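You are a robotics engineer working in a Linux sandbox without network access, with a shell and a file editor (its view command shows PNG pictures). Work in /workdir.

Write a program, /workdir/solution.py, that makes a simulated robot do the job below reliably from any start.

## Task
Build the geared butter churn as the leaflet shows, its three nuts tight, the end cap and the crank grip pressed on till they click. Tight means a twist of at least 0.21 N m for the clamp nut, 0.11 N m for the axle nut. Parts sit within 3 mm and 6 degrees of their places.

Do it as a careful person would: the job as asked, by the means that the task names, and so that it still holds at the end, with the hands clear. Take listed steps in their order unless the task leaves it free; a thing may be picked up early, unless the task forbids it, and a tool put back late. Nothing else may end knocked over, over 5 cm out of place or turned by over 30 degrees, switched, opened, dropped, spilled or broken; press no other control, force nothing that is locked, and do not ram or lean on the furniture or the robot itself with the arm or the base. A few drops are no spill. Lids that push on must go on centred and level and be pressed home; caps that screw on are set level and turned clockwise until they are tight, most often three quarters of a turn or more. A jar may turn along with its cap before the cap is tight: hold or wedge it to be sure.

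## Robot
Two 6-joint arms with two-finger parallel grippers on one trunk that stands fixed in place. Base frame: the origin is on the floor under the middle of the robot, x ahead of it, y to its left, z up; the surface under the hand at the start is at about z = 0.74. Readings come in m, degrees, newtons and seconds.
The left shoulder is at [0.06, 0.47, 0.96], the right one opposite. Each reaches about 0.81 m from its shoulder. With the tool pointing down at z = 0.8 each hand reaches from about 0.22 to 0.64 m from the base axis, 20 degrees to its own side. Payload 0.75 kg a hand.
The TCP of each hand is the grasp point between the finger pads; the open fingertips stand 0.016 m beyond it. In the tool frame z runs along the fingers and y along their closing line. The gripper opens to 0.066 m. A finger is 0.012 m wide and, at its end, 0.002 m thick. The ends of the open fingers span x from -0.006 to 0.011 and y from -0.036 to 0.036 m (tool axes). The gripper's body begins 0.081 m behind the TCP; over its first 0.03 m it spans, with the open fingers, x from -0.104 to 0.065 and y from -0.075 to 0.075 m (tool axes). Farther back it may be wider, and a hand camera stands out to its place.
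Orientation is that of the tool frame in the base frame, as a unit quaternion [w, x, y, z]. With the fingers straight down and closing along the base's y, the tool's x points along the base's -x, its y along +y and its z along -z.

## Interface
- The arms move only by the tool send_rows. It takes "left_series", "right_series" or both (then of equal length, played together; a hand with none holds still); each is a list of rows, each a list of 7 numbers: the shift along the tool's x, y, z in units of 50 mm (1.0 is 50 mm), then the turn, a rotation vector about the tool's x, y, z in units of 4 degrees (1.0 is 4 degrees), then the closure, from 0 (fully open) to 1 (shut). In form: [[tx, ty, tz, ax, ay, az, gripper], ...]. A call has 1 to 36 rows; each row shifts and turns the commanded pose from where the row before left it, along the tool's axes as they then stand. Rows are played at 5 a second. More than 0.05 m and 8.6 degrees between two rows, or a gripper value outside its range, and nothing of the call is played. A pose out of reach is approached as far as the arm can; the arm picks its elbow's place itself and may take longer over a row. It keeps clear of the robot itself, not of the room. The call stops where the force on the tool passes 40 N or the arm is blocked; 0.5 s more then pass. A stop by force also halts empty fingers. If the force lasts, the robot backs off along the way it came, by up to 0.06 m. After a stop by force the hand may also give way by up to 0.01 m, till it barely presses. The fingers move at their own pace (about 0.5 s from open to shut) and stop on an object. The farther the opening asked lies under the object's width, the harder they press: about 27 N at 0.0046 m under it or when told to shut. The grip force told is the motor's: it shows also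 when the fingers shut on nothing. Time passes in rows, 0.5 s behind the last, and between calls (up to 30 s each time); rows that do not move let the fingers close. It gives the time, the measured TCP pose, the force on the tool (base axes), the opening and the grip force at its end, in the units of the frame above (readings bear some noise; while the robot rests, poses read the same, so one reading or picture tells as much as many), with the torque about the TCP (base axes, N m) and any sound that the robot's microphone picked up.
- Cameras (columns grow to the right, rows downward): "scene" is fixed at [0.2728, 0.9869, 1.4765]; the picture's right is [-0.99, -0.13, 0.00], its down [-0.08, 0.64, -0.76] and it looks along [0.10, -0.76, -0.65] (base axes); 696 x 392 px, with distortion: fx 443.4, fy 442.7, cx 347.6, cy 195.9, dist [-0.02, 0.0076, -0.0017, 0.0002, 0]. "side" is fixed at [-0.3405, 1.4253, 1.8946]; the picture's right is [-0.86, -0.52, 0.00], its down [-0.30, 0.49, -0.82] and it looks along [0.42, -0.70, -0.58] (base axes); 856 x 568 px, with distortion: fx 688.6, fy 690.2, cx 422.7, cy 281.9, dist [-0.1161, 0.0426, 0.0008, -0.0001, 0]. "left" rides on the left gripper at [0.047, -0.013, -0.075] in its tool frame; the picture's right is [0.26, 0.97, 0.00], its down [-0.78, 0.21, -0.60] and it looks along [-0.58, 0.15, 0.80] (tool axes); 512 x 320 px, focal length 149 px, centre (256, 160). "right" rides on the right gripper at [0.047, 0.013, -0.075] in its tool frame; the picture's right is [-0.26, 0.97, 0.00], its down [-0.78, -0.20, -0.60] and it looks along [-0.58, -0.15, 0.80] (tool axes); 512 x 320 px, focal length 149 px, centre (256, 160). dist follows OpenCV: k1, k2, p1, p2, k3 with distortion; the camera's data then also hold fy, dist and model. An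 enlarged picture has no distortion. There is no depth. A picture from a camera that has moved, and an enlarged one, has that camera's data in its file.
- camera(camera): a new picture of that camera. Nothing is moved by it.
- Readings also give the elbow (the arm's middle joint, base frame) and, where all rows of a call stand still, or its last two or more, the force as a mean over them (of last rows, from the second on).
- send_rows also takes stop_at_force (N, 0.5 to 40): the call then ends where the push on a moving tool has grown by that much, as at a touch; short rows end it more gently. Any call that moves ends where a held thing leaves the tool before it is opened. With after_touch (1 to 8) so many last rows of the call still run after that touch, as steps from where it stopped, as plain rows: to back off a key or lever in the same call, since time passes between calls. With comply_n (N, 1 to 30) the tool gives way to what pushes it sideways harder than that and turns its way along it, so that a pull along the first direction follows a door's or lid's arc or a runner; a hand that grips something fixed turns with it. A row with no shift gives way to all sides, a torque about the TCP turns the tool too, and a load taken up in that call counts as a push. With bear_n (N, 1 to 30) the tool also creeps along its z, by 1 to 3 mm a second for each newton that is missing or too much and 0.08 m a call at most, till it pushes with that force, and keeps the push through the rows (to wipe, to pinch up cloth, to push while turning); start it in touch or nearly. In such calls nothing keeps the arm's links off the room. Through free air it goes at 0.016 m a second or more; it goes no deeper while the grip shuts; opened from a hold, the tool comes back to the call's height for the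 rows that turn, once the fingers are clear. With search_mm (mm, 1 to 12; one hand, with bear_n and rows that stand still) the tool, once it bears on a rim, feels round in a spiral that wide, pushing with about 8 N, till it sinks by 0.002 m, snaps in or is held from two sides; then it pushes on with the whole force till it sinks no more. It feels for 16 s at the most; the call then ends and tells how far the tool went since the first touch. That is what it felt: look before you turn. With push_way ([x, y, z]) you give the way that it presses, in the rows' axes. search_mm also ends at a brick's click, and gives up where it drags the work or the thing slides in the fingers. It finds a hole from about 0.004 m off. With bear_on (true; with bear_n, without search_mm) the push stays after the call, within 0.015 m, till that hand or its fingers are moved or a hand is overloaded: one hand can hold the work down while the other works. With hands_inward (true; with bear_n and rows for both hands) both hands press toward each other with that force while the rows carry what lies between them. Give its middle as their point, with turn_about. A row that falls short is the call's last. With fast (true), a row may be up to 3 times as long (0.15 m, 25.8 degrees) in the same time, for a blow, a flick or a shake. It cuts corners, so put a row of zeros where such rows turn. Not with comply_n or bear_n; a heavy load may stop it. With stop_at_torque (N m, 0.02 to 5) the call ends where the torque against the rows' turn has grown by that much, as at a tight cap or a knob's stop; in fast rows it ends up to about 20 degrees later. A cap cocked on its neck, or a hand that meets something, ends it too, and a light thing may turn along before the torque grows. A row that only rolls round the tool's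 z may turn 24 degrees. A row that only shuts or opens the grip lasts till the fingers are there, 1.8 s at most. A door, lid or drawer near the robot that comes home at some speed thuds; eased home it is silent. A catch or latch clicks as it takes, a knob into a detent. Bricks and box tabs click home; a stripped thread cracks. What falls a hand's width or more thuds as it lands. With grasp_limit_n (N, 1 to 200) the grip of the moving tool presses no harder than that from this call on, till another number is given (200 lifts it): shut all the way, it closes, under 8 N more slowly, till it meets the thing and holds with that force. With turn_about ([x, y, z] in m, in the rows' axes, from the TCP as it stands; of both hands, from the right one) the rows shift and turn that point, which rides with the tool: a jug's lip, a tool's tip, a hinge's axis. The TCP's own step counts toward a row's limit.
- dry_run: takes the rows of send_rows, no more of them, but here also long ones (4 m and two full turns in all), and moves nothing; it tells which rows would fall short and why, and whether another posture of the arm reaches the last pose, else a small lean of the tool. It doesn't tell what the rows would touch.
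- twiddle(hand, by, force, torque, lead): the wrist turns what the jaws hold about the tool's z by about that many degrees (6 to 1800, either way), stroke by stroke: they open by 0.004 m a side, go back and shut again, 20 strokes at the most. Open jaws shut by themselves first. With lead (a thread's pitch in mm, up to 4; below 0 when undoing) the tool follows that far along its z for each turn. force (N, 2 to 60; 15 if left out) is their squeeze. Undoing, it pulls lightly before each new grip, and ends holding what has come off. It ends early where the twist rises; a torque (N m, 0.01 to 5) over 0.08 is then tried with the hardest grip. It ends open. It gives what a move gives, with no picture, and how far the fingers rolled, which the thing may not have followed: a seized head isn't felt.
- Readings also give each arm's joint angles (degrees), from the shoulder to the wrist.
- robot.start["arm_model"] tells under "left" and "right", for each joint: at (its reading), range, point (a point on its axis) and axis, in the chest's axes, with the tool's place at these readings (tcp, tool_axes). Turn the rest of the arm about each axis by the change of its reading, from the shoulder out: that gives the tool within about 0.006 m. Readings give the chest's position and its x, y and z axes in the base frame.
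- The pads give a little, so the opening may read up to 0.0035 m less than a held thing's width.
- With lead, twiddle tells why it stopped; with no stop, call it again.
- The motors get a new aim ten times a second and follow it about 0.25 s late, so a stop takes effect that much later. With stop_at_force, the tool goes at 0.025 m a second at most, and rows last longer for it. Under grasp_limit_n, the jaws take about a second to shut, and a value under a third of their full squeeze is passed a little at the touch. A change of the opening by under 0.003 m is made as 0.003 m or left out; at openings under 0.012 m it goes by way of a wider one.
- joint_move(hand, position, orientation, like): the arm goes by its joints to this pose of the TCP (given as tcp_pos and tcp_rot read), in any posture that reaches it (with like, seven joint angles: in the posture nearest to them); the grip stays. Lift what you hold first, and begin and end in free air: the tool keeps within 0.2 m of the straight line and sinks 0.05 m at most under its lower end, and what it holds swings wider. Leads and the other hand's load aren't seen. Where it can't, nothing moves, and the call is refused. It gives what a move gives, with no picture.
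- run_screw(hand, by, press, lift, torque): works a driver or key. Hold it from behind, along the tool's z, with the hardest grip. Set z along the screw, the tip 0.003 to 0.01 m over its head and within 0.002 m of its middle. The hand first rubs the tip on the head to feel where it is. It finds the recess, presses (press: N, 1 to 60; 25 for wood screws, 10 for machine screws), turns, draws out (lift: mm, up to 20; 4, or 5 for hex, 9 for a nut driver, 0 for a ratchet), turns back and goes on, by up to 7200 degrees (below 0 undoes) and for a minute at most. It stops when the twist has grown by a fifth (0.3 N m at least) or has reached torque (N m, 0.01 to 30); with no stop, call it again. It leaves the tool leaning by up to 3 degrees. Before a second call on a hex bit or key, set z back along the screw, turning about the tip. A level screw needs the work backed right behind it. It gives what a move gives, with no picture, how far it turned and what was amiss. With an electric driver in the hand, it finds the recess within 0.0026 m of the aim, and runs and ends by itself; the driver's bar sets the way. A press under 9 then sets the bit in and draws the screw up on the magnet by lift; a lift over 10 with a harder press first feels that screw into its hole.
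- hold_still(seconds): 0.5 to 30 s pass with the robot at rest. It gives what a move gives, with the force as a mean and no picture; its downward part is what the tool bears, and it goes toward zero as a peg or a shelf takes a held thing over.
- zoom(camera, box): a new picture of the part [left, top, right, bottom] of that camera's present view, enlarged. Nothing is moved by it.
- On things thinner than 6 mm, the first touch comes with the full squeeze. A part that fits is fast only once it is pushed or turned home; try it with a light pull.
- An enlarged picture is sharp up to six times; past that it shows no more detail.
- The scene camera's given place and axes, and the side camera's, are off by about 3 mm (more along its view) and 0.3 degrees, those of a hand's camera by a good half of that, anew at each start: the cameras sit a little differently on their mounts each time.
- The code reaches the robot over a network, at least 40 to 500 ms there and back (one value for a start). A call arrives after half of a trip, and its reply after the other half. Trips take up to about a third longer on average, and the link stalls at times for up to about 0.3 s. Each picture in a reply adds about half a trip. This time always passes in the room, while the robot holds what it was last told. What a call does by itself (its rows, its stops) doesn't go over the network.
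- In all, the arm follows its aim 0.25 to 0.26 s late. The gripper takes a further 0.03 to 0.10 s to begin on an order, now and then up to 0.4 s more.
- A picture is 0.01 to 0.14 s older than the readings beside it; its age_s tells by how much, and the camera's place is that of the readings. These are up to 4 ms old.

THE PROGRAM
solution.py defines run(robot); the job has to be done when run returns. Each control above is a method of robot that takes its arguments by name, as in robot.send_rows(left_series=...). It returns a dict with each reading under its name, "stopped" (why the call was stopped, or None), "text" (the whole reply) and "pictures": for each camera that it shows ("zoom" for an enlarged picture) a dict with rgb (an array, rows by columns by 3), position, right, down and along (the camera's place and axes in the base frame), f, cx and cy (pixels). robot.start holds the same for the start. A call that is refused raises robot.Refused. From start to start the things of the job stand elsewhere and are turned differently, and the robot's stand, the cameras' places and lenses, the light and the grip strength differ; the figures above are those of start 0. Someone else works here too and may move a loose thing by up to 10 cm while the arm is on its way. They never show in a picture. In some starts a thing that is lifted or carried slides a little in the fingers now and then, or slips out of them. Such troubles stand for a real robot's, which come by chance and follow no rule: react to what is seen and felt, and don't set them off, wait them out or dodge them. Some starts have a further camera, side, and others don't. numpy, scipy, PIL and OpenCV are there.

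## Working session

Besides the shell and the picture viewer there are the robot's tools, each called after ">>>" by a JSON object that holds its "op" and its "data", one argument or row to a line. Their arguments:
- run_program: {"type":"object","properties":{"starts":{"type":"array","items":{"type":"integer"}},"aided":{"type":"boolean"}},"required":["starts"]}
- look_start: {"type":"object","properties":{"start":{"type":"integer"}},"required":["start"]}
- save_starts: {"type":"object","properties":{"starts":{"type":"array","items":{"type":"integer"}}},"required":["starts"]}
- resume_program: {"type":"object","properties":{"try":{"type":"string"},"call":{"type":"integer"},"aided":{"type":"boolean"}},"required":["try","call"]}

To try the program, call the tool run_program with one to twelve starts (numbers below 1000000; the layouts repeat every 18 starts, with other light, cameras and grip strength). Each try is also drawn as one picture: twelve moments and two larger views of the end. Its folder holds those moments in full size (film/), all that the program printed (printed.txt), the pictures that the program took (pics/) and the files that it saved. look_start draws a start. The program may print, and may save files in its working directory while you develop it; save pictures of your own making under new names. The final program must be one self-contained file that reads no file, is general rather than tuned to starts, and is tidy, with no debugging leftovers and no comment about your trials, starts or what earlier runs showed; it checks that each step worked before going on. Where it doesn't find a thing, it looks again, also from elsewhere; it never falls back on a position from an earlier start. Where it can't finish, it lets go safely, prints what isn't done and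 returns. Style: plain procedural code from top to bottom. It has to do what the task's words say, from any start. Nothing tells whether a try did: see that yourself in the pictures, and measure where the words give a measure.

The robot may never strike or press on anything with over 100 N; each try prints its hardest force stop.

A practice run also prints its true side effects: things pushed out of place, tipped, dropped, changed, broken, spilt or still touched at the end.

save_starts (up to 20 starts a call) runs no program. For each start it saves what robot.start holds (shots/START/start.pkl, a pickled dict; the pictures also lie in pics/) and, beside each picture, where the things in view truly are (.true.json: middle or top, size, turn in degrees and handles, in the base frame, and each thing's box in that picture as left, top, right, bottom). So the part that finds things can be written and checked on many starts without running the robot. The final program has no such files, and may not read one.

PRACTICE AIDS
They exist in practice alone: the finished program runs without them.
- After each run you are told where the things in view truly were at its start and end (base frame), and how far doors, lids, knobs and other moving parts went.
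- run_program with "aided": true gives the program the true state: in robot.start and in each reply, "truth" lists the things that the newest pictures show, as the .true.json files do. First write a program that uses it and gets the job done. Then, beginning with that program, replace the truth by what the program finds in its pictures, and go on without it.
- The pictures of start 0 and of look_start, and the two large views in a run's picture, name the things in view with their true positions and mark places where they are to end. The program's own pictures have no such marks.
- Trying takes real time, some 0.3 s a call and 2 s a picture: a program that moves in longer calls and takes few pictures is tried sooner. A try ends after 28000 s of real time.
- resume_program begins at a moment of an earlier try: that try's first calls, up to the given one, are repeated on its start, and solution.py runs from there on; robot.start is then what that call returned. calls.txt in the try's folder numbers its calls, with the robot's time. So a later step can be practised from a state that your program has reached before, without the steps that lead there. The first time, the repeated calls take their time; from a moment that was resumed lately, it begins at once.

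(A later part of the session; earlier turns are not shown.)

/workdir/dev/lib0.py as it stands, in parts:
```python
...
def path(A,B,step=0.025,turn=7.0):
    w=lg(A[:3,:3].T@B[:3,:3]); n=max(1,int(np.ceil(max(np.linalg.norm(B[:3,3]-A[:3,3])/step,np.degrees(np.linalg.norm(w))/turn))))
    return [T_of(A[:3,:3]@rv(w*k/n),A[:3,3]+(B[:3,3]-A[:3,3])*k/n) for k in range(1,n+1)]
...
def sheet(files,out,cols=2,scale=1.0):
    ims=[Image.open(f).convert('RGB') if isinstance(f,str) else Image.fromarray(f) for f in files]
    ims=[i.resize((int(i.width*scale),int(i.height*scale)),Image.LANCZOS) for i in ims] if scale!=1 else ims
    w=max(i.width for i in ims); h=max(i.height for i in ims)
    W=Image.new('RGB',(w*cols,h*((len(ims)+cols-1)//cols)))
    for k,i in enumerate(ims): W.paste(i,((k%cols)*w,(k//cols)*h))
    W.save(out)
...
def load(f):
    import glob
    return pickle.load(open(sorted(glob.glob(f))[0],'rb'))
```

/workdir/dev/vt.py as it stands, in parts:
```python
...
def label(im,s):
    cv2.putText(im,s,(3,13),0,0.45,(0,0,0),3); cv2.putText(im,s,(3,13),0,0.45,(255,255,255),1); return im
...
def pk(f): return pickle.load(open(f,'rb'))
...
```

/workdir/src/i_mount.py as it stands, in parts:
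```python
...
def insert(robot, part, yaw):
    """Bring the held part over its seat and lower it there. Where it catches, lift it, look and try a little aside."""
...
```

```bash
cd /workdir; cat src/h_handle.py src/i_mount.py
```

```text
# ---------------------------------------------------------------- taking and setting down

ON_TABLE = spread_of(3, 0.05, 3, 0.1)
NUDGED = spread_of(6, 0.05, 8, 0.1)
GRIPPED = np.diag(np.r_[np.array([0.7, 1.0, 0.7]) * MM, np.radians([1.5, 1.5, 3])] ** 2)
SLID = np.diag(np.r_[np.array([3, 1, 4]) * MM, np.radians([4, 7, 4])] ** 2)


def hand_over(name, parent, spread):
    """The thing stays where it is, but rides with another parent from now on."""
    H = np.kron(np.eye(2), world(parent)[:3, :3].T) @ sway_between(name, parent)
    pose, rows = inverse(world(parent)) @ world(name), H @ DOUBT
    put(name, parent, pose, 0)
    DOUBT[SLOT[name]] = rows
    DOUBT[:, SLOT[name]] = rows.T
    DOUBT[SLOT[name], SLOT[name]] = rows @ H.T + spread


def see_held(robot, hand, part):
    if not look(robot, hand, part, SLID) and not look(robot, hand, part, 4 * SLID):
        raise Setback(f"the {part} isn't in the fingers as it should be")


def lift(robot, hand, height):
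    move(robot, hand, line(hand, world(hand), raised(world(hand), height), 0.01))


def take(robot, hand, part, hold):
    """Pick the part up with the tool at this pose in its axes."""
    make_way(robot, hand)
    set_opening(robot, hand, FULL_OPENING if RADIUS[kind(part)] < 0.04 else 0.045, grasp_limit_n=200)
    travel(robot, hand, raised(world(part) @ hold, HOVER))
    if not look(robot, hand, part, NUDGED):
        raise Setback(f"the {part} isn't where it was")
    settle(robot, hand, raised(world(part) @ hold, 0.024), 2.5 * MM)
    look(robot, hand, part)
    set_opening(robot, hand, open_for(part))
    settle(robot, hand, raised(world(part) @ hold, 0.008), 1.0 * MM)
    settle(robot, hand, world(part) @ hold, 0.8 * MM)
    set_opening(robot, hand, 0)
    hand_over(part, hand, GRIPPED)
    lift(robot, hand, 0.02)
    see_held(robot, hand, part)


def tool_for(part, pose):
    return pose @ inverse(POSE[part])


def release(robot, hand, height=0.03):
    set_opening(robot, hand, ARM[hand]["opening"] + 0.012)
    play(robot, hand, line(hand, world(hand), raised(world(hand), height), 0.008), False)


def on_table(part, pose):
    """The pose with the part's lowest point on the table."""
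    return raised(pose, TABLE - carry(pose, CLOUDS[kind(part)])[:, 2].min())


def set_down(robot, hand, part, place):
    """Rest the held part on the table at this pose."""
    travel(robot, hand, tool_for(part, raised(place, 0.02)))
    see_held(robot, hand, part)
    settle(robot, hand, tool_for(part, raised(place, 0.006)), 3 * MM)
    for depth in np.arange(0.002, 0.03, 0.003):
        goal = tool_for(part, raised(place, -depth))
        play(robot, hand, line(hand, world(hand), goal, 0.004)[-1:], False)
        if world(hand)[2, 3] - goal[2, 3] > 0.0035:
            break
    there = world(part)
    play(robot, hand, [ARM[hand]["joints"]], False)
    release(robot, hand, 0.03 + max(HEIGHT[kind(part)] - HOLDS[kind(part)][0] * MM - 0.015, 0))
    there = frame(swing(there[:3, 2], place[:3, 2]) @ there[:3, :3], there[:3, 3])
    put(part, None, on_table(part, there), ON_TABLE if upright(part) else spread_of(4, 3, 5, 1))
    if not look(robot, hand, part, NUDGED):
        raise Setback(f"the {part} isn't where it was set down")


def relocate(robot, part, track=()):
    """Move the part to a better place on the table, off the stand's track. Says whether there is a way to."""
    plan = plan_move(part, track)
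    if plan:
        _, hand, hold, place = plan
        take(robot, hand, part, hold)
        set_down(robot, hand, part, place)
    return bool(plan)


# ---------------------------------------------------------------- bringing the stand within reach

def drag(robot, rod, way, track, tool):
    """Grip a rod and pull the stand along its track. The command leads the hand by what the load needs."""
    hand, hold = "left", inverse(track[0]) @ tool
    make_way(robot, hand)
    set_opening(robot, hand, 0.045, grasp_limit_n=200)
    travel(robot, hand, raised(world("stand") @ hold, 0.11))
    for height in (0.07, 0.025, 0):
        if not look(robot, hand, "stand", NUDGED) and height > 0.05:
            raise Setback("the stand isn't where it was")
        settle(robot, hand, raised(world("stand") @ hold, height), 2 * MM)
    set_opening(robot, hand, 0)
    if ARM[hand]["opening"] < 0.004:
        release(robot, hand, 0.11)
        raise Setback("the fingers missed the stand's rod")
    start, first, lead = world(hand), world("stand"), np.zeros(6)
    along, distance = about_z(way)[:, 0], norm(rods_of(track[-1])[rod] - rods_of(track[0])[rod])
    for _ in range(int(distance / 0.006) + 12):
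        done = (world(hand) - start)[:3, 3] @ along
        if done > distance - 0.004 or ARM[hand]["opening"] < 0.004:
            break
        goal = within_reach(hand, shift(*along * min(done + 0.014, distance)) @ start)
        if play(robot, hand, [goal + lead], False)["stopped"]:
            break
        lead = np.clip(lead + 0.5 * (goal - ARM[hand]["joints"]), -12, 12)
    play(robot, hand, [ARM[hand]["joints"]], False)
    moved = (world(hand) - start)[:3, 3]
    put("stand", None, trailed(first, rod, heading(moved), norm(moved[:2])), spread_of(6, 0.05, 6, 0.1))
    set_opening(robot, hand, 0.045)
    play(robot, hand, line(hand, world(hand), raised(world(hand), 0.12), 0.012), False)
    if not look(robot, hand, "stand", spread_of(15, 0.05, 12, 0.1)):
        raise Setback("the stand isn't where it was pulled to")


def bring_stand(robot):
    """Clear the stand's way and pull it to where the left hand reaches both rods from straight above."""
    for _ in range(4):
        plan = plan_drag()
        if plan is None:
            raise Setback("the stand can't be brought within reach")
        _, rod, way, track, blockers, tool = plan
        for part in blockers + [part for part in hemmed_in(track[-1]) if part not in blockers]:
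            relocate(robot, part, track)
        if tool is None:
            return
        if not in_the_way(track, rod):
            drag(robot, rod, way, track, tool)
    raise Setback("the stand hasn't come within reach")


# ---------------------------------------------------------------- fitting parts together

SEATED = spread_of(0.7, 0.4, 2, 0.5)
TRIES = ((0, 0, 0), (0, 0, 1), (1, 0, -1), (-1, 0, 2), (0, 1, -2), (0, -1, 3), (1.4, 1.4, -3), (-1.4, -1.4, 4), (1.4, -1.4, -4), (-1.4, 1.4, 5))
LANDMARKS = {"paddle": ("stand",), "seal ring": ("stand",), "gear plate": ("paddle",), "clamp nut": ("gear plate",),
             "bush": ("paddle",), "small gear": ("bush", "gear plate"), "end cap": ("small gear", "gear plate"),
             "large gear": ("small gear",), "axle nut": ("large gear",), "crank grip": ("gear plate",)}


def over_seat(part, seat, height):
    """The tool's pose that holds the part so many mm over its seat."""
    return tool_for(part, world(SEATS[part][0]) @ seat @ shift(z=height * MM))


def height_over(part):
    """How many mm the part is over its seat."""
    return (inverse(world(SEATS[part][0])) @ world(part))[2, 3] / MM - SEATS[part][1][2]


def look_over(robot, part):
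    """See the held part and what it is to go on."""
    see_held(robot, "left", part)
    return [look(robot, "left", name) for name in LANDMARKS.get(kind(part), ()) + (SEATS[part][0],)]


def meshing(yaw):
    """The large gear's yaw on the plate, near the given one, that puts its teeth into the small gear's gaps."""
    small = heading((inverse(world("gear plate")) @ world("small gear"))[:3, 0])
    return yaw + wrap(-90 + 180 / 28 - (small - 90) * 12 / 28 - yaw, 360 / 28)


def lower(robot, part, seat, heights):
    """Push the held part down through these heights. Says whether it followed."""
    for height in heights:
        stopped = play(robot, "left", glide("left", over_seat(part, seat, height), POSE[part][:3, 3]), False)["stopped"]
        if stopped or height_over(part) - height > 4.5:
            return False
    return True


def insert(robot, part, yaw):
    """Bring the held part over its seat and lower it there. Where it catches, lift it, look and try a little aside."""
    _, _, clear, entry, rest = SEATS[part]
    seat, point = seat_of(part, yaw), POSE[part][:3, 3]
    travel(robot, "left", over_seat(part, seat, clear + 25))
    if not any(look_over(robot, part)):
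        raise Setback(f"the place for the {part} isn't seen")
    settle(robot, "left", over_seat(part, seat, clear + 12), 1.5 * MM, point)
    height = entry
    for x, y, twist in TRIES:
        look_over(robot, part)
        if part == "large gear":
            seat = seat_of(part, meshing(yaw) + 1.4 * twist)
        if part == "small gear":
            seat = seat_of(part, yaw + 9 * twist)
        seat = shift(x * MM, y * MM) @ seat if height > entry - 6 else seat
        settle(robot, "left", over_seat(part, seat, height + 4), 0.6 * MM, POSE[part][:3, 3])
        lower(robot, part, seat, np.r_[np.arange(height - 2, rest - 1, -5), rest - 2, rest - 4.5])
        height = height_over(part)
        if height < rest + 2:
            return
        seat = seat_of(part, yaw)
        play(robot, "left", glide("left", raised(world("left"), 0.005)), False)
    raise Setback(f"the {part} doesn't go on")


def leave_seated(part, height=0.0):
    parent = SEATS[part][0]
    put(part, parent, raised(seat_of(part, heading((inverse(world(parent)) @ world(part))[:3, 0])), height * MM), SEATED)


def check_seated(robot, part):
    if not look(robot, "left", part, spread_of(1.5, 3, 5, 3)):
        raise Setback(f"the {part} isn't seen on its seat")
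    off = POSE[part][:3, 3] / MM - SEATS[part][1]
    if norm(off) > 2.8 or angle_between(POSE[part][:3, 2], UP) > 4:
        raise Setback(f"the {part} sits {norm(off):.1f} mm off its seat")


# ---------------------------------------------------------------- screwing and pressing

# For each kind of nut: its thread's pitch (mm) and the twist at which it is tight (N m).
THREADS = {"clamp nut": (1.25, 0.21), "axle nut": (0.8, 0.11)}
STROKE = 150


def grip_nut(robot, part, start, squeeze):
    """Open, roll the wrist to its start, centre on the nut and grip it again."""
    hand = "left"
    set_opening(robot, hand, (HOLDS[kind(part)][1] + 9) * MM)
    roll(robot, hand, start - ARM[hand]["joints"][5])
    loosen(part, spread_of(0.05, 0.1, 1, 0.5))
    if not look(robot, hand, part, spread_of(1.5, 3, 1, 2)):
        raise Setback(f"the {part} isn't on its thread")
    nut = world(PARENT[part]) @ standing(*POSE[part][:3, 3])
    settle(robot, hand, nut @ tool_on((0, 0, 4 * MM), heading(-(inverse(nut) @ world(hand))[:3, 0]), 0, 1.0), 0.8 * MM)
    set_opening(robot, hand, 0, grasp_limit_n=squeeze)


def run_down(robot, part, height):
    """Turn the gripped nut with a light grip till it is so many mm over its seat, or meets the seat."""
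    hand, pitch = "left", THREADS[kind(part)][0]
    for _ in range(16):
        before = ARM[hand]["joints"][5]
        stopped = roll(robot, hand, STROKE - before, stop_at_torque=0.09)["stopped"]
        POSE[part] = raised(POSE[part], (before - ARM[hand]["joints"][5]) / 360 * pitch * MM)
        if height_over(part) < height + 0.5 or stopped and height_over(part) < 2:
            return
        grip_nut(robot, part, -STROKE, 10)
    raise Setback(f"the {part} doesn't run down its thread")


def twist_reading(robot, degrees):
    reply = roll(robot, "left", degrees)
    return float(np.array(reply["left_torque"]) @ -world("left")[:3, 2])


def tighten(robot, part):
    """Turn the nut in small steps till the twist, less what the idle wrist reads, is well over what is asked."""
    needed = THREADS[kind(part)][1]
    set_opening(robot, "left", (HOLDS[kind(part)][1] + 9) * MM)
    roll(robot, "left", -40 - ARM["left"]["joints"][5])
    idle = np.mean([twist_reading(robot, 4) for _ in range(7)][1:])
    for _ in range(8):
        grip_nut(robot, part, -40, 200)
        twists, step = [0, 0], 3
        while ARM["left"]["joints"][5] < 40 + 100 * (max(twists) < 0.6 * needed):
            twists.append(twist_reading(robot, step) - idle)
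            step = 3 if max(twists[-3:]) > 0.07 else 7
            if np.mean(twists[-2:]) > 1.25 * needed + 0.03:
                play(robot, "left", [ARM["left"]["joints"]], False)
                return
    raise Setback(f"the {part} doesn't get tight")


def clicked(since):
    return any("snap" in sound or "click" in sound for sound in HEARD[since:])


def push_till_click(robot, goal, since):
    """Press toward the goal and ever further past it."""
    for depth in np.arange(0.002, 0.022, 0.002):
        if clicked(since) or play(robot, "left", line("left", world("left"), raised(goal, -depth))[-1:], False)["stopped"]:
            break
    play(robot, "left", [ARM["left"]["joints"]], False)
```

```bash
cd /workdir; cat dev/harness.py dev/xbase.py dev/x9.py dev/x8.py dev/t_plan.py dev/build.py
```

```text
import pickle, os, sys, traceback
from PIL import Image as _I
np.set_printoptions(suppress=True,linewidth=220,precision=2)
U6=np.array([1e3,1e3,1e3,57.3,57.3,57.3]); _N={'churn stand':'stand','churn jar':'jar','churn paddle':'paddle','shaft bush':'bush'}
DEV={'calls':0,'pic':0,'truth':{},'t0':time.time(),'clock':0,'verbose':1}
def truth_poses(truth):
    out={}; k=0
    for t in truth or []:
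        n=_N.get(t['name'],t['name'])
        if n=='clamp nut': k+=1; n+=' %d'%k
        c=np.array(t['centre']); R=about_z(t['yaw'])
        if n=='crank grip' and t['tilt']>45: R=R@about_y(-87); c=c-R[:,2]*0.024
        else: c[2]=t['foot_top_z'][0]
        if n=='gear plate': c-=R[:,1]*0.009
        out[n]=frame(R,c)
    return out
def log(*a): print('[%d %.0fs]'%(DEV['calls'],DEV['clock']),*a,flush=True)
class Rec:
    def __init__(s,r): s.r=r; s.start=r.start; s.Refused=r.Refused; DEV['truth']=r.start.get('truth')
    def __getattr__(s,k):
        f=getattr(s.r,k)
        def g(**kw):
            r=f(**kw); DEV['calls']+=1; DEV['clock']=r.get('clock',DEV['clock'])
            if 'left_ft_force' in r:
                DEV['last']=r
                if k=='send_rows' and not r['stopped'] and DEV.get('keep'):
                    h='left' if 'left_series' in kw else 'right'
                    open('loads.txt','a').write(' '.join('%.4f'%v for v in np.r_[DEV['calls'],h=='left',ARM[h]['aim'],angles(inverse(ARM[h]['shoulder'])@read_pose(r,h)),r[h+'_ft_force'],r[h+'_torque']])+'\n')
            if r.get('truth'): DEV['truth']=r['truth']
            odd={a:str(b)[:75] for a,b in r.items() if not a.startswith(('left','right','chest','stopped ')) and a not in('clock','text','pictures','truth') and b}
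            if odd: log(k,odd)
            return r
        return g
def show(name,pics,found):
    DEV['pic']+=1; p=pics[0]; im=np.clip(p['rgb']*1.25,0,255).astype(np.uint8)
    for m in found['views'][:1]:
        uv,_=on_picture(m,found['pose'])
        for (u,v),w in zip(np.round(uv).astype(int),m['weight']):
            if 0<=v<im.shape[0] and 0<=u<im.shape[1]: im[v,u]=(0,255,255) if w>0.6 else (255,0,255)
    s='%d %s %.2f'%(DEV['pic'],name,found['match']); cv2.putText(im,s,(3,14),0,0.5,(0,0,0),3); cv2.putText(im,s,(3,14),0,0.5,(255,255,255),1)
    _I.fromarray(im).save('o%03d.jpg'%DEV['pic'],quality=92)
    if DEV.get('keep'): pickle.dump(dict(name=name,pics=[{k:v for k,v in q.items() if k!='slopes'} for q in pics],state=state(),pose=found['pose']),open('o%03d.pkl'%DEV['pic'],'wb'))
def state(): return pickle.loads(pickle.dumps(dict(PARENT=PARENT,POSE=POSE,ARM=ARM,DOUBT=DOUBT.astype(np.float64))))
def restore(s):
    for k in ('PARENT','POSE','ARM'): globals()[k].clear(); globals()[k].update(s[k])
    DOUBT[:]=s['DOUBT']
def checkpoint(tag,quiet=False):
    s=state(); s['calls']=DEV['calls']; s['LENS']={k:dict(v,slopes={},rgb=v['rgb'].shape) for k,v in LENS.items()}; os.makedirs('cp',exist_ok=True); pickle.dump(s,open('cp/%s.pkl'%tag,'wb'))
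    if not quiet: log('CHECKPOINT',tag)
def _saving(f):
    def g(*a,**k):
        if DEV.get('keep'): checkpoint(DEV['calls'],True)
        return f(*a,**k)
    return g
travel=_saving(travel); set_opening=_saving(set_opening)
def resume(f):
    s=pickle.load(open(f,'rb')); restore(s); LENS.update({k:dict(v,rgb=np.zeros(v['rgb'],np.uint8) if isinstance(v['rgb'],tuple) else v['rgb']) for k,v in s['LENS'].items()}); DEV['calls']=s['calls']
_examine=examine
def examine(name,pics,extra=0.0):
    T=world(name); f=_examine(name,pics,extra)
    if np.ndim(extra):
        if DEV['verbose'] and f['match']>DEV['worth']+0.04: log('    wide m%.2f'%f['match'],(gap(T,f['pose'])*U6).round(1))
        return f
    DEV['worth']=f['worth']; show(name,pics,f)
    if DEV['verbose']: log(' o%d'%DEV['pic'],pics[0]['camera'],name,'m%.2f'%f['match'],'n%d'%f['seen'],'z%.1f'%(pics[0]['f']/LENS[pics[0]['camera']]['f']),'d',(gap(T,f['pose'])*U6).round(1),'s%.0f'%((f['match']-f['worth'])/0.004))
    return f
def priors(robot):
    rng=np.random.default_rng(0)
    for n,T in truth_poses(robot.start['truth']).items():
        if n in PARTS: put(n,None,shift(*rng.normal(size=2)*0.002)@T,spread_of(3,0.05 if n!='crank grip' else 2,2,0.1 if n!='crank grip' else 1))
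def tell(*names):
    for t in DEV['truth'] or []:
        n=_N.get(t['name'],t['name'])
        if n in names: log('  truth',n,t['centre'],'yaw',t['yaw'],'tilt',t['tilt'],t['foot_top_z'])
def force(hand):
    r=DEV['last']; return 'F%s T%s w%.1f g%.0f'%(r[hand+'_ft_force'],r[hand+'_torque'],r[hand+'_gripper_width']*1e3,r[hand+'_gripper_force'])
def spy(name,after=None):
    f=globals()[name]
    def g(*a,**k):
        r=f(*a,**k); after(r,*a); return r
    globals()[name]=g
def tl(T): return angle_between(T[:3,2],-UP)*(1 if T[2,0]<0.01 else -1)
spy('lower',lambda r,robot,part,seat,hs: log('lower',part,'from %.1f'%hs[0],r,(gap(world(SEATS[part][0])@seat,world(part))*U6).round(1),'sd',(np.sqrt(np.diag(doubt_between(part,SEATS[part][0])))*U6).round(1),force('left')))
spy('take',lambda r,robot,hand,part,hold: log('took',hand,part,'tilt %.0f'%tl(world(hand)),'in hand',(gap(inverse(hold),POSE[part])*U6).round(1),force(hand)))
spy('set_down',lambda r,robot,hand,part,place: (log('set down',part,(gap(place,world(part))*U6).round(1),world(part)[:3,3]*1e3),tell(kind(part))))
spy('drag',lambda r,robot,rod,way,track,tool: (log('dragged',way,(gap(track[-1],world('stand'))*U6).round(1),world('stand')[:3,3]*1e3),tell('stand')))
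spy('check_seated',lambda r,robot,part: (log('seated',part,POSE[part][:3,3]*1e3-SEATS[part][1],'%.1f deg'%angle_between(POSE[part][:3,2],UP)),tell(kind(part))))
spy('run_down',lambda r,robot,part,h: log('run down',part,'%.1f'%height_over(part)))
spy('twist_reading',lambda r,robot,d: print('%.2f'%r,end=' '))
def meet(robot,hand,names):
    make_way(robot,hand)
    c=world(names[0])[:3,3]; S=ARM[hand]['shoulder'][:3,3]; az=heading(c-S); p=S+unit((c-S)*(1,1,0))*min(norm((c-S)[:2])-0.04,0.50); p[2]=1.03
    travel(robot,hand,frame(about_z(az)@about_y(-15)@DOWN,p)); calibrate_camera(robot,hand)
    for n in names: look(robot,hand,n)
def fetch(robot,part):
    for k in range(4):
        p=plan_mount(part,(38 if part=='jar' else 20) if k<2 else 90)
        if p and (p[0]<4 or k>=2) or not relocate(robot,part): break
    p=p or plan_mount(part); take(robot,'left',part,p[1]); return p[2]
def fit_part(robot,part):
    insert(robot,part,fetch(robot,part)); play(robot,'left',[ARM['left']['joints']],False); leave_seated(part); release(robot,'left'); check_seated(robot,part); checkpoint(part.replace(' ',''))
def run(robot):
    robot=Rec(robot); resume('/workdir/runs/029_start0/cp/axleon.pkl'); DEV['keep']=1; DEV['verbose']=0; hand='left'
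    part='axle nut'; hand_over(part,'gear plate',spread_of(0.3,0.3,3,0.5))
    spy('grip_nut',lambda r,robot,part,*a: (log('nut %.1f'%height_over(part),force(hand)),tell(part)))
    run_down(robot,part,-3); tighten(robot,part); release(robot,hand); check_seated(robot,part); checkpoint('axle')
    DEV['verbose']=1
    part='crank grip'; insert(robot,part,fetch(robot,part)); checkpoint('gripon')
    seat=seat_of(part,heading((inverse(world('large gear'))@world(part))[:3,0])); n=len(HEARD)
    for h in np.arange(-4,-28,-3):
        r=play(robot,hand,glide(hand,over_seat(part,seat,h),POSE[part][:3,3]),False); log(h,'%.1f'%height_over(part),force(hand))
        if r['stopped'] or clicked(n): break
    play(robot,hand,[ARM[hand]['joints']],False); leave_seated(part); release(robot,hand); check_seated(robot,part); park(robot,hand)
def regrip(robot,part,squeeze,start=-150):
    hand='left'
    set_opening(robot,hand,(HOLDS[kind(part)][1]+9)*MM); roll(robot,hand,start-ARM[hand]['joints'][5])
    loosen(part,spread_of(0.05,0.1,1,0.5)); look(robot,hand,part)
    N=world(PARENT[part])@standing(*POSE[part][:3,3]); yaw=heading(-(inverse(N)@world(hand))[:3,0])
    settle(robot,hand,N@tool_on((0,0,0.004),yaw,0,1.0),0.8*MM); set_opening(robot,hand,0,grasp_limit_n=squeeze)
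    h=POSE[part][2,3]/MM-SEATS[part][1][2]
    log(part,'over %.2f'%h,'nut in hand',(inverse(world(hand))@world(part))[:3,3]*1e3,force(hand)); return h
def rundown(robot,part,goal):
    hand='left'; d=150-ARM[hand]['joints'][5]
    for k in range(12):
        a=ARM[hand]['joints'][5]; r=roll(robot,hand,d,stop_at_torque=0.1); d=ARM[hand]['joints'][5]-a; log('rolled %.0f'%d,force(hand))
        POSE[part]=raised(POSE[part],-d/360*1.25*MM)
        if r['stopped'] or POSE[part][2,3]/MM-SEATS[part][1][2]<goal+0.5: break
        h=regrip(robot,part,10); d=300
    robot.camera(camera='left'); tell('clamp nut','gear plate')
def yaw_of(robot,part):
    robot.camera(camera='left'); p=world(part)[:3,3]
    t=min([t for t in DEV['truth'] if t['name']==kind(part)],key=lambda t:norm(np.array(t['centre'])-p)); return t['yaw'],t['centre'][2]
def run(robot):
    robot=Rec(robot); resume('/workdir/runs/026_start0/cp/nut2.pkl'); DEV['keep']=1; DEV['verbose']=0; part='clamp nut 2'; hand='left'
    set_opening(robot,hand,0.037); log(yaw_of(robot,part))
    for k in range(6): roll(robot,hand,4); log('free',force(hand),'lag %.2f'%(ARM[hand]['aim'][5]-ARM[hand]['joints'][5]))
    regrip(robot,part,200,-40); log(yaw_of(robot,part))
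    for k in range(26):
        r=roll(robot,hand,1.5 if k<8 else 4); log('q %.1f lag %.2f'%(ARM[hand]['joints'][5],ARM[hand]['aim'][5]-ARM[hand]['joints'][5]),force(hand),yaw_of(robot,part))
    set_opening(robot,hand,0.037); log(yaw_of(robot,part))
from layouts import *
import os
def setup(s):
    st=pk(f'/workdir/shots/{s}/start.pkl'); begin(st); k=0
    for t in layout(s):
        n=nm(t)
        if n=='clamp nut': k+=1; n+=' %d'%k
        if n in PARTS:
            T=truth_pose(t)
            if n=='gear plate': T=T@shift(y=0.0015)
            put(n,None,T,spread_of(1,1))
        elif 'leaflet' in SHAPES: put(n,None,standing(*t['centre'][:2],TABLE,t['yaw']),spread_of(1,1))
def tl(T): return angle_between(T[:3,2],-UP)*(1 if T[2,0]<0.01 else -1)
def mv(part,out,keep=()):
    p=plan_move(part,keep)
    if not p: out.append('NOMOVE '+part); return False
    c,hand,hold,place=p; out.append('%s:%s%.0f/%.0f>(%.2f,%.2f)c%.1f'%(''.join(w[0] for w in part.split())+('' if ' ' in part else part[1:3]),hand[0],tl(world(part)@hold),tl(place@hold),*place[:2,3],c)); put(part,None,place,spread_of(1,1)); return True
def sim(s):
    setup(s); out=[]; t0=time.time()
    for k in range(3):
        p=plan_drag()
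        if not p: out.append('NODRAG'); break
        c,rod,way,track,bl,tool=p; d=0.015*(len(track)-1)
        if tool is None: break
        out.append('DRAG way%d d%.2f t%.0f c%.1f ->(%.2f,%.2f,%.0f) far%.3f'%(way,d,tl(tool),c,*track[-1][:2,3],heading(track[-1][:3,0]),stretch('left',rods_of(track[-1])).max()))
        for b in bl+[h for h in hemmed_in(track[-1]) if h not in bl]: mv(b,out,track)
        put('stand',None,track[-1],spread_of(1,1)); out.append('|')
    for b in hemmed_in(world('stand')): mv(b,out)
    out.append('||')
    for part in PARTS[1:]:
        for k in range(4):
            p=plan_mount(part,(38 if part=='jar' else 20) if k<2 else 90)
            if p and (p[0]<4 or k>=2) or not mv(part,out): break
        if not p: p=plan_mount(part)
        if not p: out.append('FAIL '+part); p=(0,np.eye(4),0)
        elif p[0]>2.5: out.append('[%s t%.0f c%.1f]'%(part,tl(world(part)@p[1]),p[0]))
        put(part,SEATS[part][0],seat_of(part,p[2]),spread_of(1,1))
    print(s,'%.0fs'%(time.time()-t0),' '.join(out),flush=True)
if __name__=='__main__':
    for s in (map(int,sys.argv[1:]) if sys.argv[1:] else range(18)): sim(s)
import glob,sys
src=''.join(open(f).read() for f in sorted(glob.glob('/workdir/src/[a-z]*_*.py')))
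if len(sys.argv)>1: src+='\n\n'+open('/workdir/dev/harness.py').read()+'\n'+open(sys.argv[1]).read()
compile(src,'solution.py','exec'); open('/workdir/solution.py','w').write(src); print(len(src.splitlines()),'lines')
```

View /workdir/start0/pics/000_scene.png

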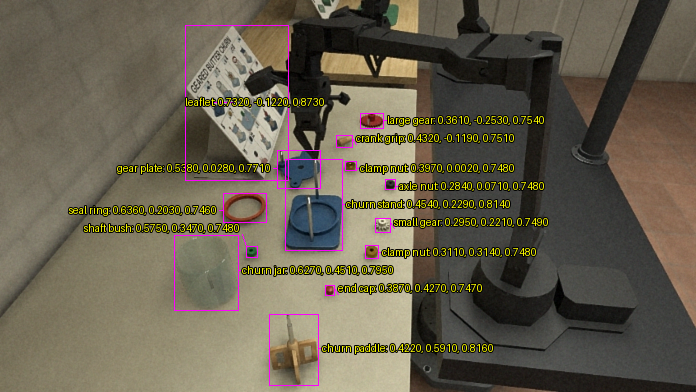

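```bash
cd /workdir; ls shots/0 shots/0/pics; cat dev/layouts.py; cat dev/vt.py; ls runs | tail -5; python3 -c "
import json;print(json.dumps(json.load(open('shots/0/pics/000_scene.true.json')))[:1500])"
```

```text
shots/0:
pics
start.pkl

shots/0/pics:
000_left.json
000_left.png
000_left.true.json
000_right.json
000_right.png
000_right.true.json
000_scene.json
000_scene.png
000_scene.true.json
000_side.json
000_side.png
000_side.true.json
from vt import *
def layout(s):
    T={}
    for f in glob.glob(f'/workdir/shots/{s}/pics/*.true.json'):
        d=json.load(open(f)); L=d if isinstance(d,list) else d.get('things',d)
        for t in L: T[t['name'],tuple(t['centre'])]=t
    return list(T.values())
if __name__=='__main__':
    ims=[]; COL={BLUE:(60,100,200),STEEL:(90,90,90),GLASS:(150,220,200),WOOD:(200,150,80),ORANGE:(240,110,40),BRASS:(170,130,0),GREEN:(0,180,60),WHITE:(255,255,255),RED:(220,0,0),BLACK:(0,0,0)}
    for s in range(18):
        im=np.full((215,380,3),205,np.uint8); k=280; px=lambda p:np.c_[(0.72-p[:,1])*k,(0.92-p[:,0])*k].astype(np.int32)
        for sh in lib0.SH.values():
            for r in (0.5,0.6): cv2.circle(im,tuple(int(v) for v in px(sh[None])[0]),int(r*k),(160,160,160),1)
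        for t in layout(s):
            if nm(t) in SHAPES:
                sh=placed(SHAPES[nm(t)],truth_pose(t))
                if nm(t)=='jar': cv2.circle(im,tuple(int(v) for v in px(np.array([t['centre']]))[0]),int(.05*k),COL[GLASS],-1)
                for tri in sh['tris']: cv2.fillConvexPoly(im,px(tri),COL[sh['colour'][0]])
            else:
                if s<2: print(t)
                c=np.array([(1,1,0),(-1,1,0),(-1,-1,0),(1,-1,0)])*t['size']/2@about_z(t['yaw']).T+t['centre']; cv2.polylines(im,[px(c)],True,(120,0,120))
        ims.append(label(im,str(s))); im[-1]=0; im[:,-1]=0
    sheet(ims,'/tmp/a.png',4)
import sys,glob,pickle,json
sys.path.insert(0,'/workdir/dev')
import numpy as np, cv2
np.set_printoptions(suppress=True,linewidth=200,precision=3)
from lib0 import sheet,load,rect
import lib0
for _f in sorted(glob.glob('/workdir/src/[a-z]_*.py')):
    if 'zz' not in _f: exec(compile(open(_f).read(),_f,'exec'))
def draw(pic,marks,pose,scale=1.5,gain=1.3,im=None,col=(0,255,255)):
    if im is None: im=cv2.resize(np.clip(pic['rgb']*float(gain),0,255).astype(np.uint8),None,fx=scale,fy=scale,interpolation=cv2.INTER_CUBIC)
    if marks:
        uv,n=on_picture(marks,pose)
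        for (u,v),r in zip((uv+0.5)*scale-0.5,marks['weight']>0.6):
            x,y=int(round(u)),int(round(v))
            if 0<=y<im.shape[0] and 0<=x<im.shape[1]: im[y,x]=col if r else (255,0,255)
    return im
def label(im,s):
    cv2.putText(im,s,(3,13),0,0.45,(0,0,0),3); cv2.putText(im,s,(3,13),0,0.45,(255,255,255),1); return im
def tr(p,n,near=None):
    L=[t for t in p['truth'] if t['name']==n]
    return min(L,key=lambda t:0 if near is None else norm(np.array(t['centre'])[:2]-near[:2]))
NAME={'churn stand':'stand','churn jar':'jar','churn paddle':'paddle','shaft bush':'bush'}
def nm(t): return NAME.get(t['name'],t['name'])
def truth_pose(t):
    c=np.array(t['centre']); R=about_z(t['yaw'])
    if t['name']=='crank grip' and t['tilt']>45:
        R=R@about_y(-87); return frame(R,c-R[:,2]*0.024)
    c[2]=t['foot_top_z'][0]
    if t['name']=='gear plate': c-=R[:,1]*0.0105
    return frame(R,c)
def pk(f): return pickle.load(open(f,'rb'))
U6=np.array([1e3,1e3,1e3,57.3,57.3,57.3])
def truth_poses(truth):
    out={}; k=0
    for t in truth:
        n=nm(t)
        if n=='clamp nut': k+=1; n+=' %d'%k
        if n in PARTS: out[n]=truth_pose(t)
    return out
026_start0
027_start0
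028_start0
029_start0
030_start0
{"time_s": 0.0, "things": [{"name": "churn stand", "centre": [0.454, 0.229, 0.814], "size": [0.18, 0.124, 0.147], "yaw": -85.0, "tilt": 0, "foot_top_z": [0.74, 0.887], "box": [285, 159, 342, 250]}, {"name": "churn jar", "centre": [0.627, 0.451, 0.795], "size": [0.1, 0.1, 0.11], "yaw": 114.0, "tilt": 0, "foot_top_z": [0.74, 0.85], "box": [174, 235, 238, 310]}, {"name": "churn paddle", "centre": [0.422, 0.591, 0.816], "size": [0.08, 0.08, 0.151], "yaw": 21.0, "tilt": 0, "foot_top_z": [0.74, 0.891], "box": [269, 314, 318, 385]}, {"name": "seal ring", "centre": [0.636, 0.203, 0.746], "size": [0.104, 0.104, 0.012], "yaw": -142.0, "tilt": 0, "foot_top_z": [0.74, 0.752], "box": [223, 193, 266, 222]}, {"name": "gear plate", "centre": [0.538, 0.028, 0.771], "size": [0.172, 0.12, 0.063], "yaw": -90.0, "tilt": 0, "foot_top_z": [0.74, 0.803], "box": [277, 150, 320, 188]}, {"name": "shaft bush", "centre": [0.575, 0.347, 0.748], "size": [0.024, 0.023, 0.016], "yaw": 125.0, "tilt": 0, "foot_top_z": [0.74, 0.756], "box": [246, 246, 257, 257]}, {"name": "small gear", "centre": [0.295, 0.221, 0.749], "size": [0.035, 0.035, 0.018], "yaw": -172.0, "tilt": 0, "foot_top_z": [0.74, 0.758], "box": [375, 218, 390, 232]}, {"name": "large gear", "centre": [0.361, -0.253, 0.754], "size": [0.075, 0.075, 0.028], "yaw": -15.0, "tilt": 0, "foot_top_z": [0.74, 0.768], "box": [360, 113, 383, 128]}, {"name": "clamp nut", "centre": [0.311, 0.314, 0.748], "size": [0.028, 0.027, 0.016], "yaw": -61.0, "tilt": 0, "
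```

```bash
cd /workdir/dev; cat > /tmp/c.py <<'E'
import sys; sys.path.insert(0,'/workdir/dev')
from layouts import *
ims=[]
for s in range(18):
    st=pk(f'/workdir/shots/{s}/start.pkl'); P=st['pictures']
    print(s,*[(k,np.array(P[k]['position']).round(2).tolist(),P[k]['rgb'].shape[:2],round(P[k]['f'])) for k in P if k in('scene','side')],np.array(st['chest position']).round(2))
    ims.append(label(cv2.resize(P['scene']['rgb'],(400,225),interpolation=cv2.INTER_AREA),str(s)))
sheet(ims,'/tmp/a.png',4)
E
rm -f /tmp/a.png; python3 /tmp/c.py
```

```text
0 ('scene', [0.27, 0.99, 1.48], (392, 696), 443) ('side', [-0.34, 1.43, 1.89], (568, 856), 689) [0.   0.   0.96]
1 ('scene', [0.74, 0.72, 1.55], (392, 696), 368) ('side', [0.21, -0.51, 1.72], (568, 856), 514) [-0.   -0.    0.96]
2 ('scene', [0.37, -0.41, 1.69], (392, 696), 398) ('side', [0.84, 0.55, 1.69], (568, 856), 579) [-0.   -0.    0.96]
3 ('scene', [-0.01, 0.91, 1.48], (392, 696), 506) ('side', [-0.37, -0.66, 1.68], (568, 856), 689) [0.   0.   0.96]
4 ('scene', [0.31, 0.78, 1.37], (392, 696), 516) ('side', [0.9, 0.28, 1.61], (568, 856), 642) [-0.   -0.    0.96]
5 ('scene', [0.85, 0.43, 1.59], (392, 696), 449) ('side', [-0.07, -0.36, 1.59], (568, 856), 624) [-0.    0.    0.96]
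6 ('scene', [0.9, -0.46, 1.55], (392, 696), 391) ('side', [0.41, 0.75, 1.55], (568, 856), 536) [ 0.   -0.    0.96]
7 ('scene', [0.19, 0.85, 1.46], (392, 696), 397) ('side', [-0.32, -0.6, 1.68], (568, 856), 689) [0.   0.   0.96]
8 ('scene', [0.1, -0.81, 1.4], (392, 696), 497) ('side', [0.36, 0.76, 1.59], (568, 856), 611) [-0.   -0.    0.96]
9 ('scene', [0.91, 0.66, 1.58], (392, 696), 410) ('side', [0.32, -0.53, 1.58], (568, 856), 625) [ 0.   -0.    0.96]
10 ('scene', [0.18, 1.12, 1.62], (392, 696), 516) ('side', [0.85, -0.71, 1.44], (568, 856), 519) [0.   0.   0.96]
11 ('scene', [0.79, 0.44, 1.7], (392, 696), 455) ('side', [-0.0, 0.45, 1.7], (568, 856), 589) [-0.    0.    0.96]
12 ('scene', [0.16, 0.9, 1.5], (392, 696), 459) ('side', [-0.28, -0.4, 1.5], (568, 856), 686) [-0.    0.    0.96]
13 ('scene', [-0.28, 0.64, 1.92], (392, 696), 516) ('side', [-0.33, -0.63, 1.92], (568, 856), 689) [-0.    0.    0.96]
14 ('scene', [0.96, 0.72, 1.48], (392, 696), 480) ('side', [0.07, -0.93, 1.68], (568, 856), 689) [-0.    0.    0.96]
15 ('scene', [0.09, -0.77, 1.41], (392, 696), 458) ('side', [-0.16, -1.37, 1.79], (568, 856), 689) [-0.   -0.    0.96]
16 ('scene', [0.24, 0.84, 1.4], (392, 696), 448) ('side', [0.73, -0.38, 1.62], (568, 856), 456) [-0.    0.    0.96]
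17 ('scene', [0.94, -0.29, 1.65], (392, 696), 367) ('side', [0.02, -0.62, 1.99], (568, 856), 689) [-0.    0.    0.96]
```

View /tmp/a.png

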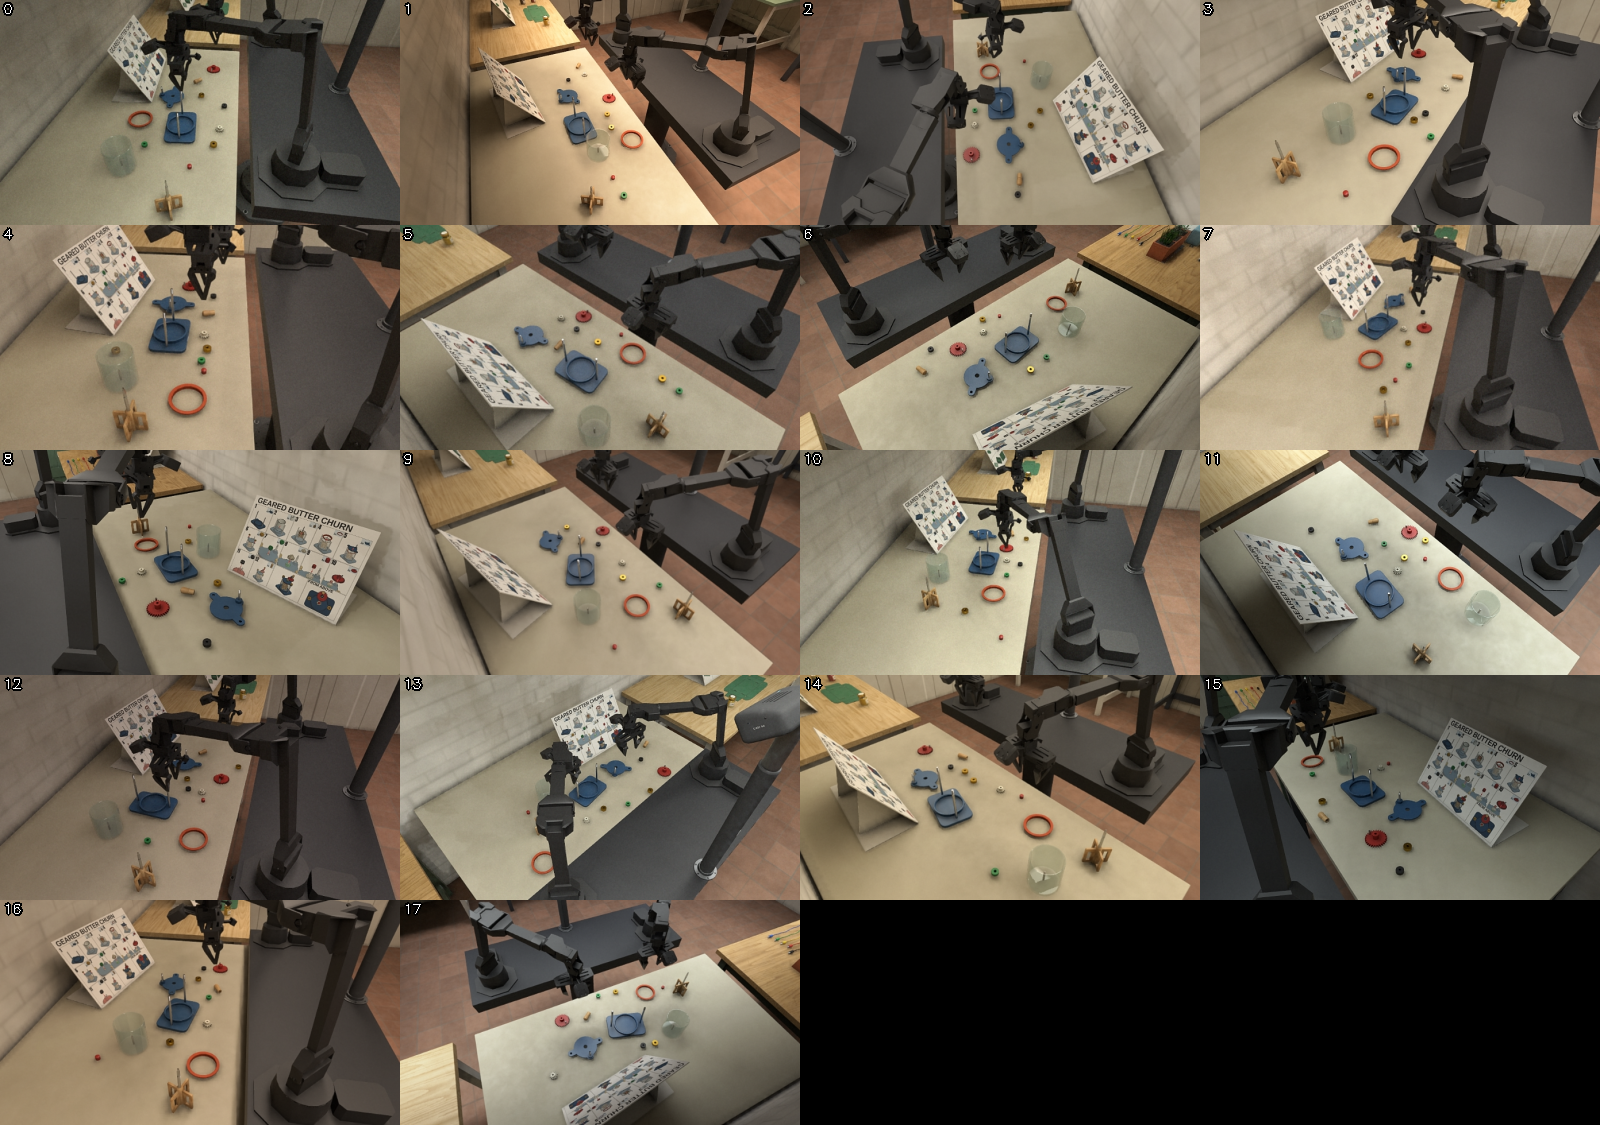

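```bash
cd /workdir/dev; cat > /tmp/c.py <<'E'
import sys; sys.path.insert(0,'/workdir/dev')
from layouts import *
ims=[]
for s in range(0,18,3):
    st=pk(f'/workdir/shots/{s}/start.pkl'); P=st['pictures']
    for c in ('left','right'): ims.append(label(P[c]['rgb'].copy(),f'{s} {c}'))
sheet(ims,'/tmp/a.png',3)
E
rm -f /tmp/a.png; python3 /tmp/c.py
```

```text
(no output)
```

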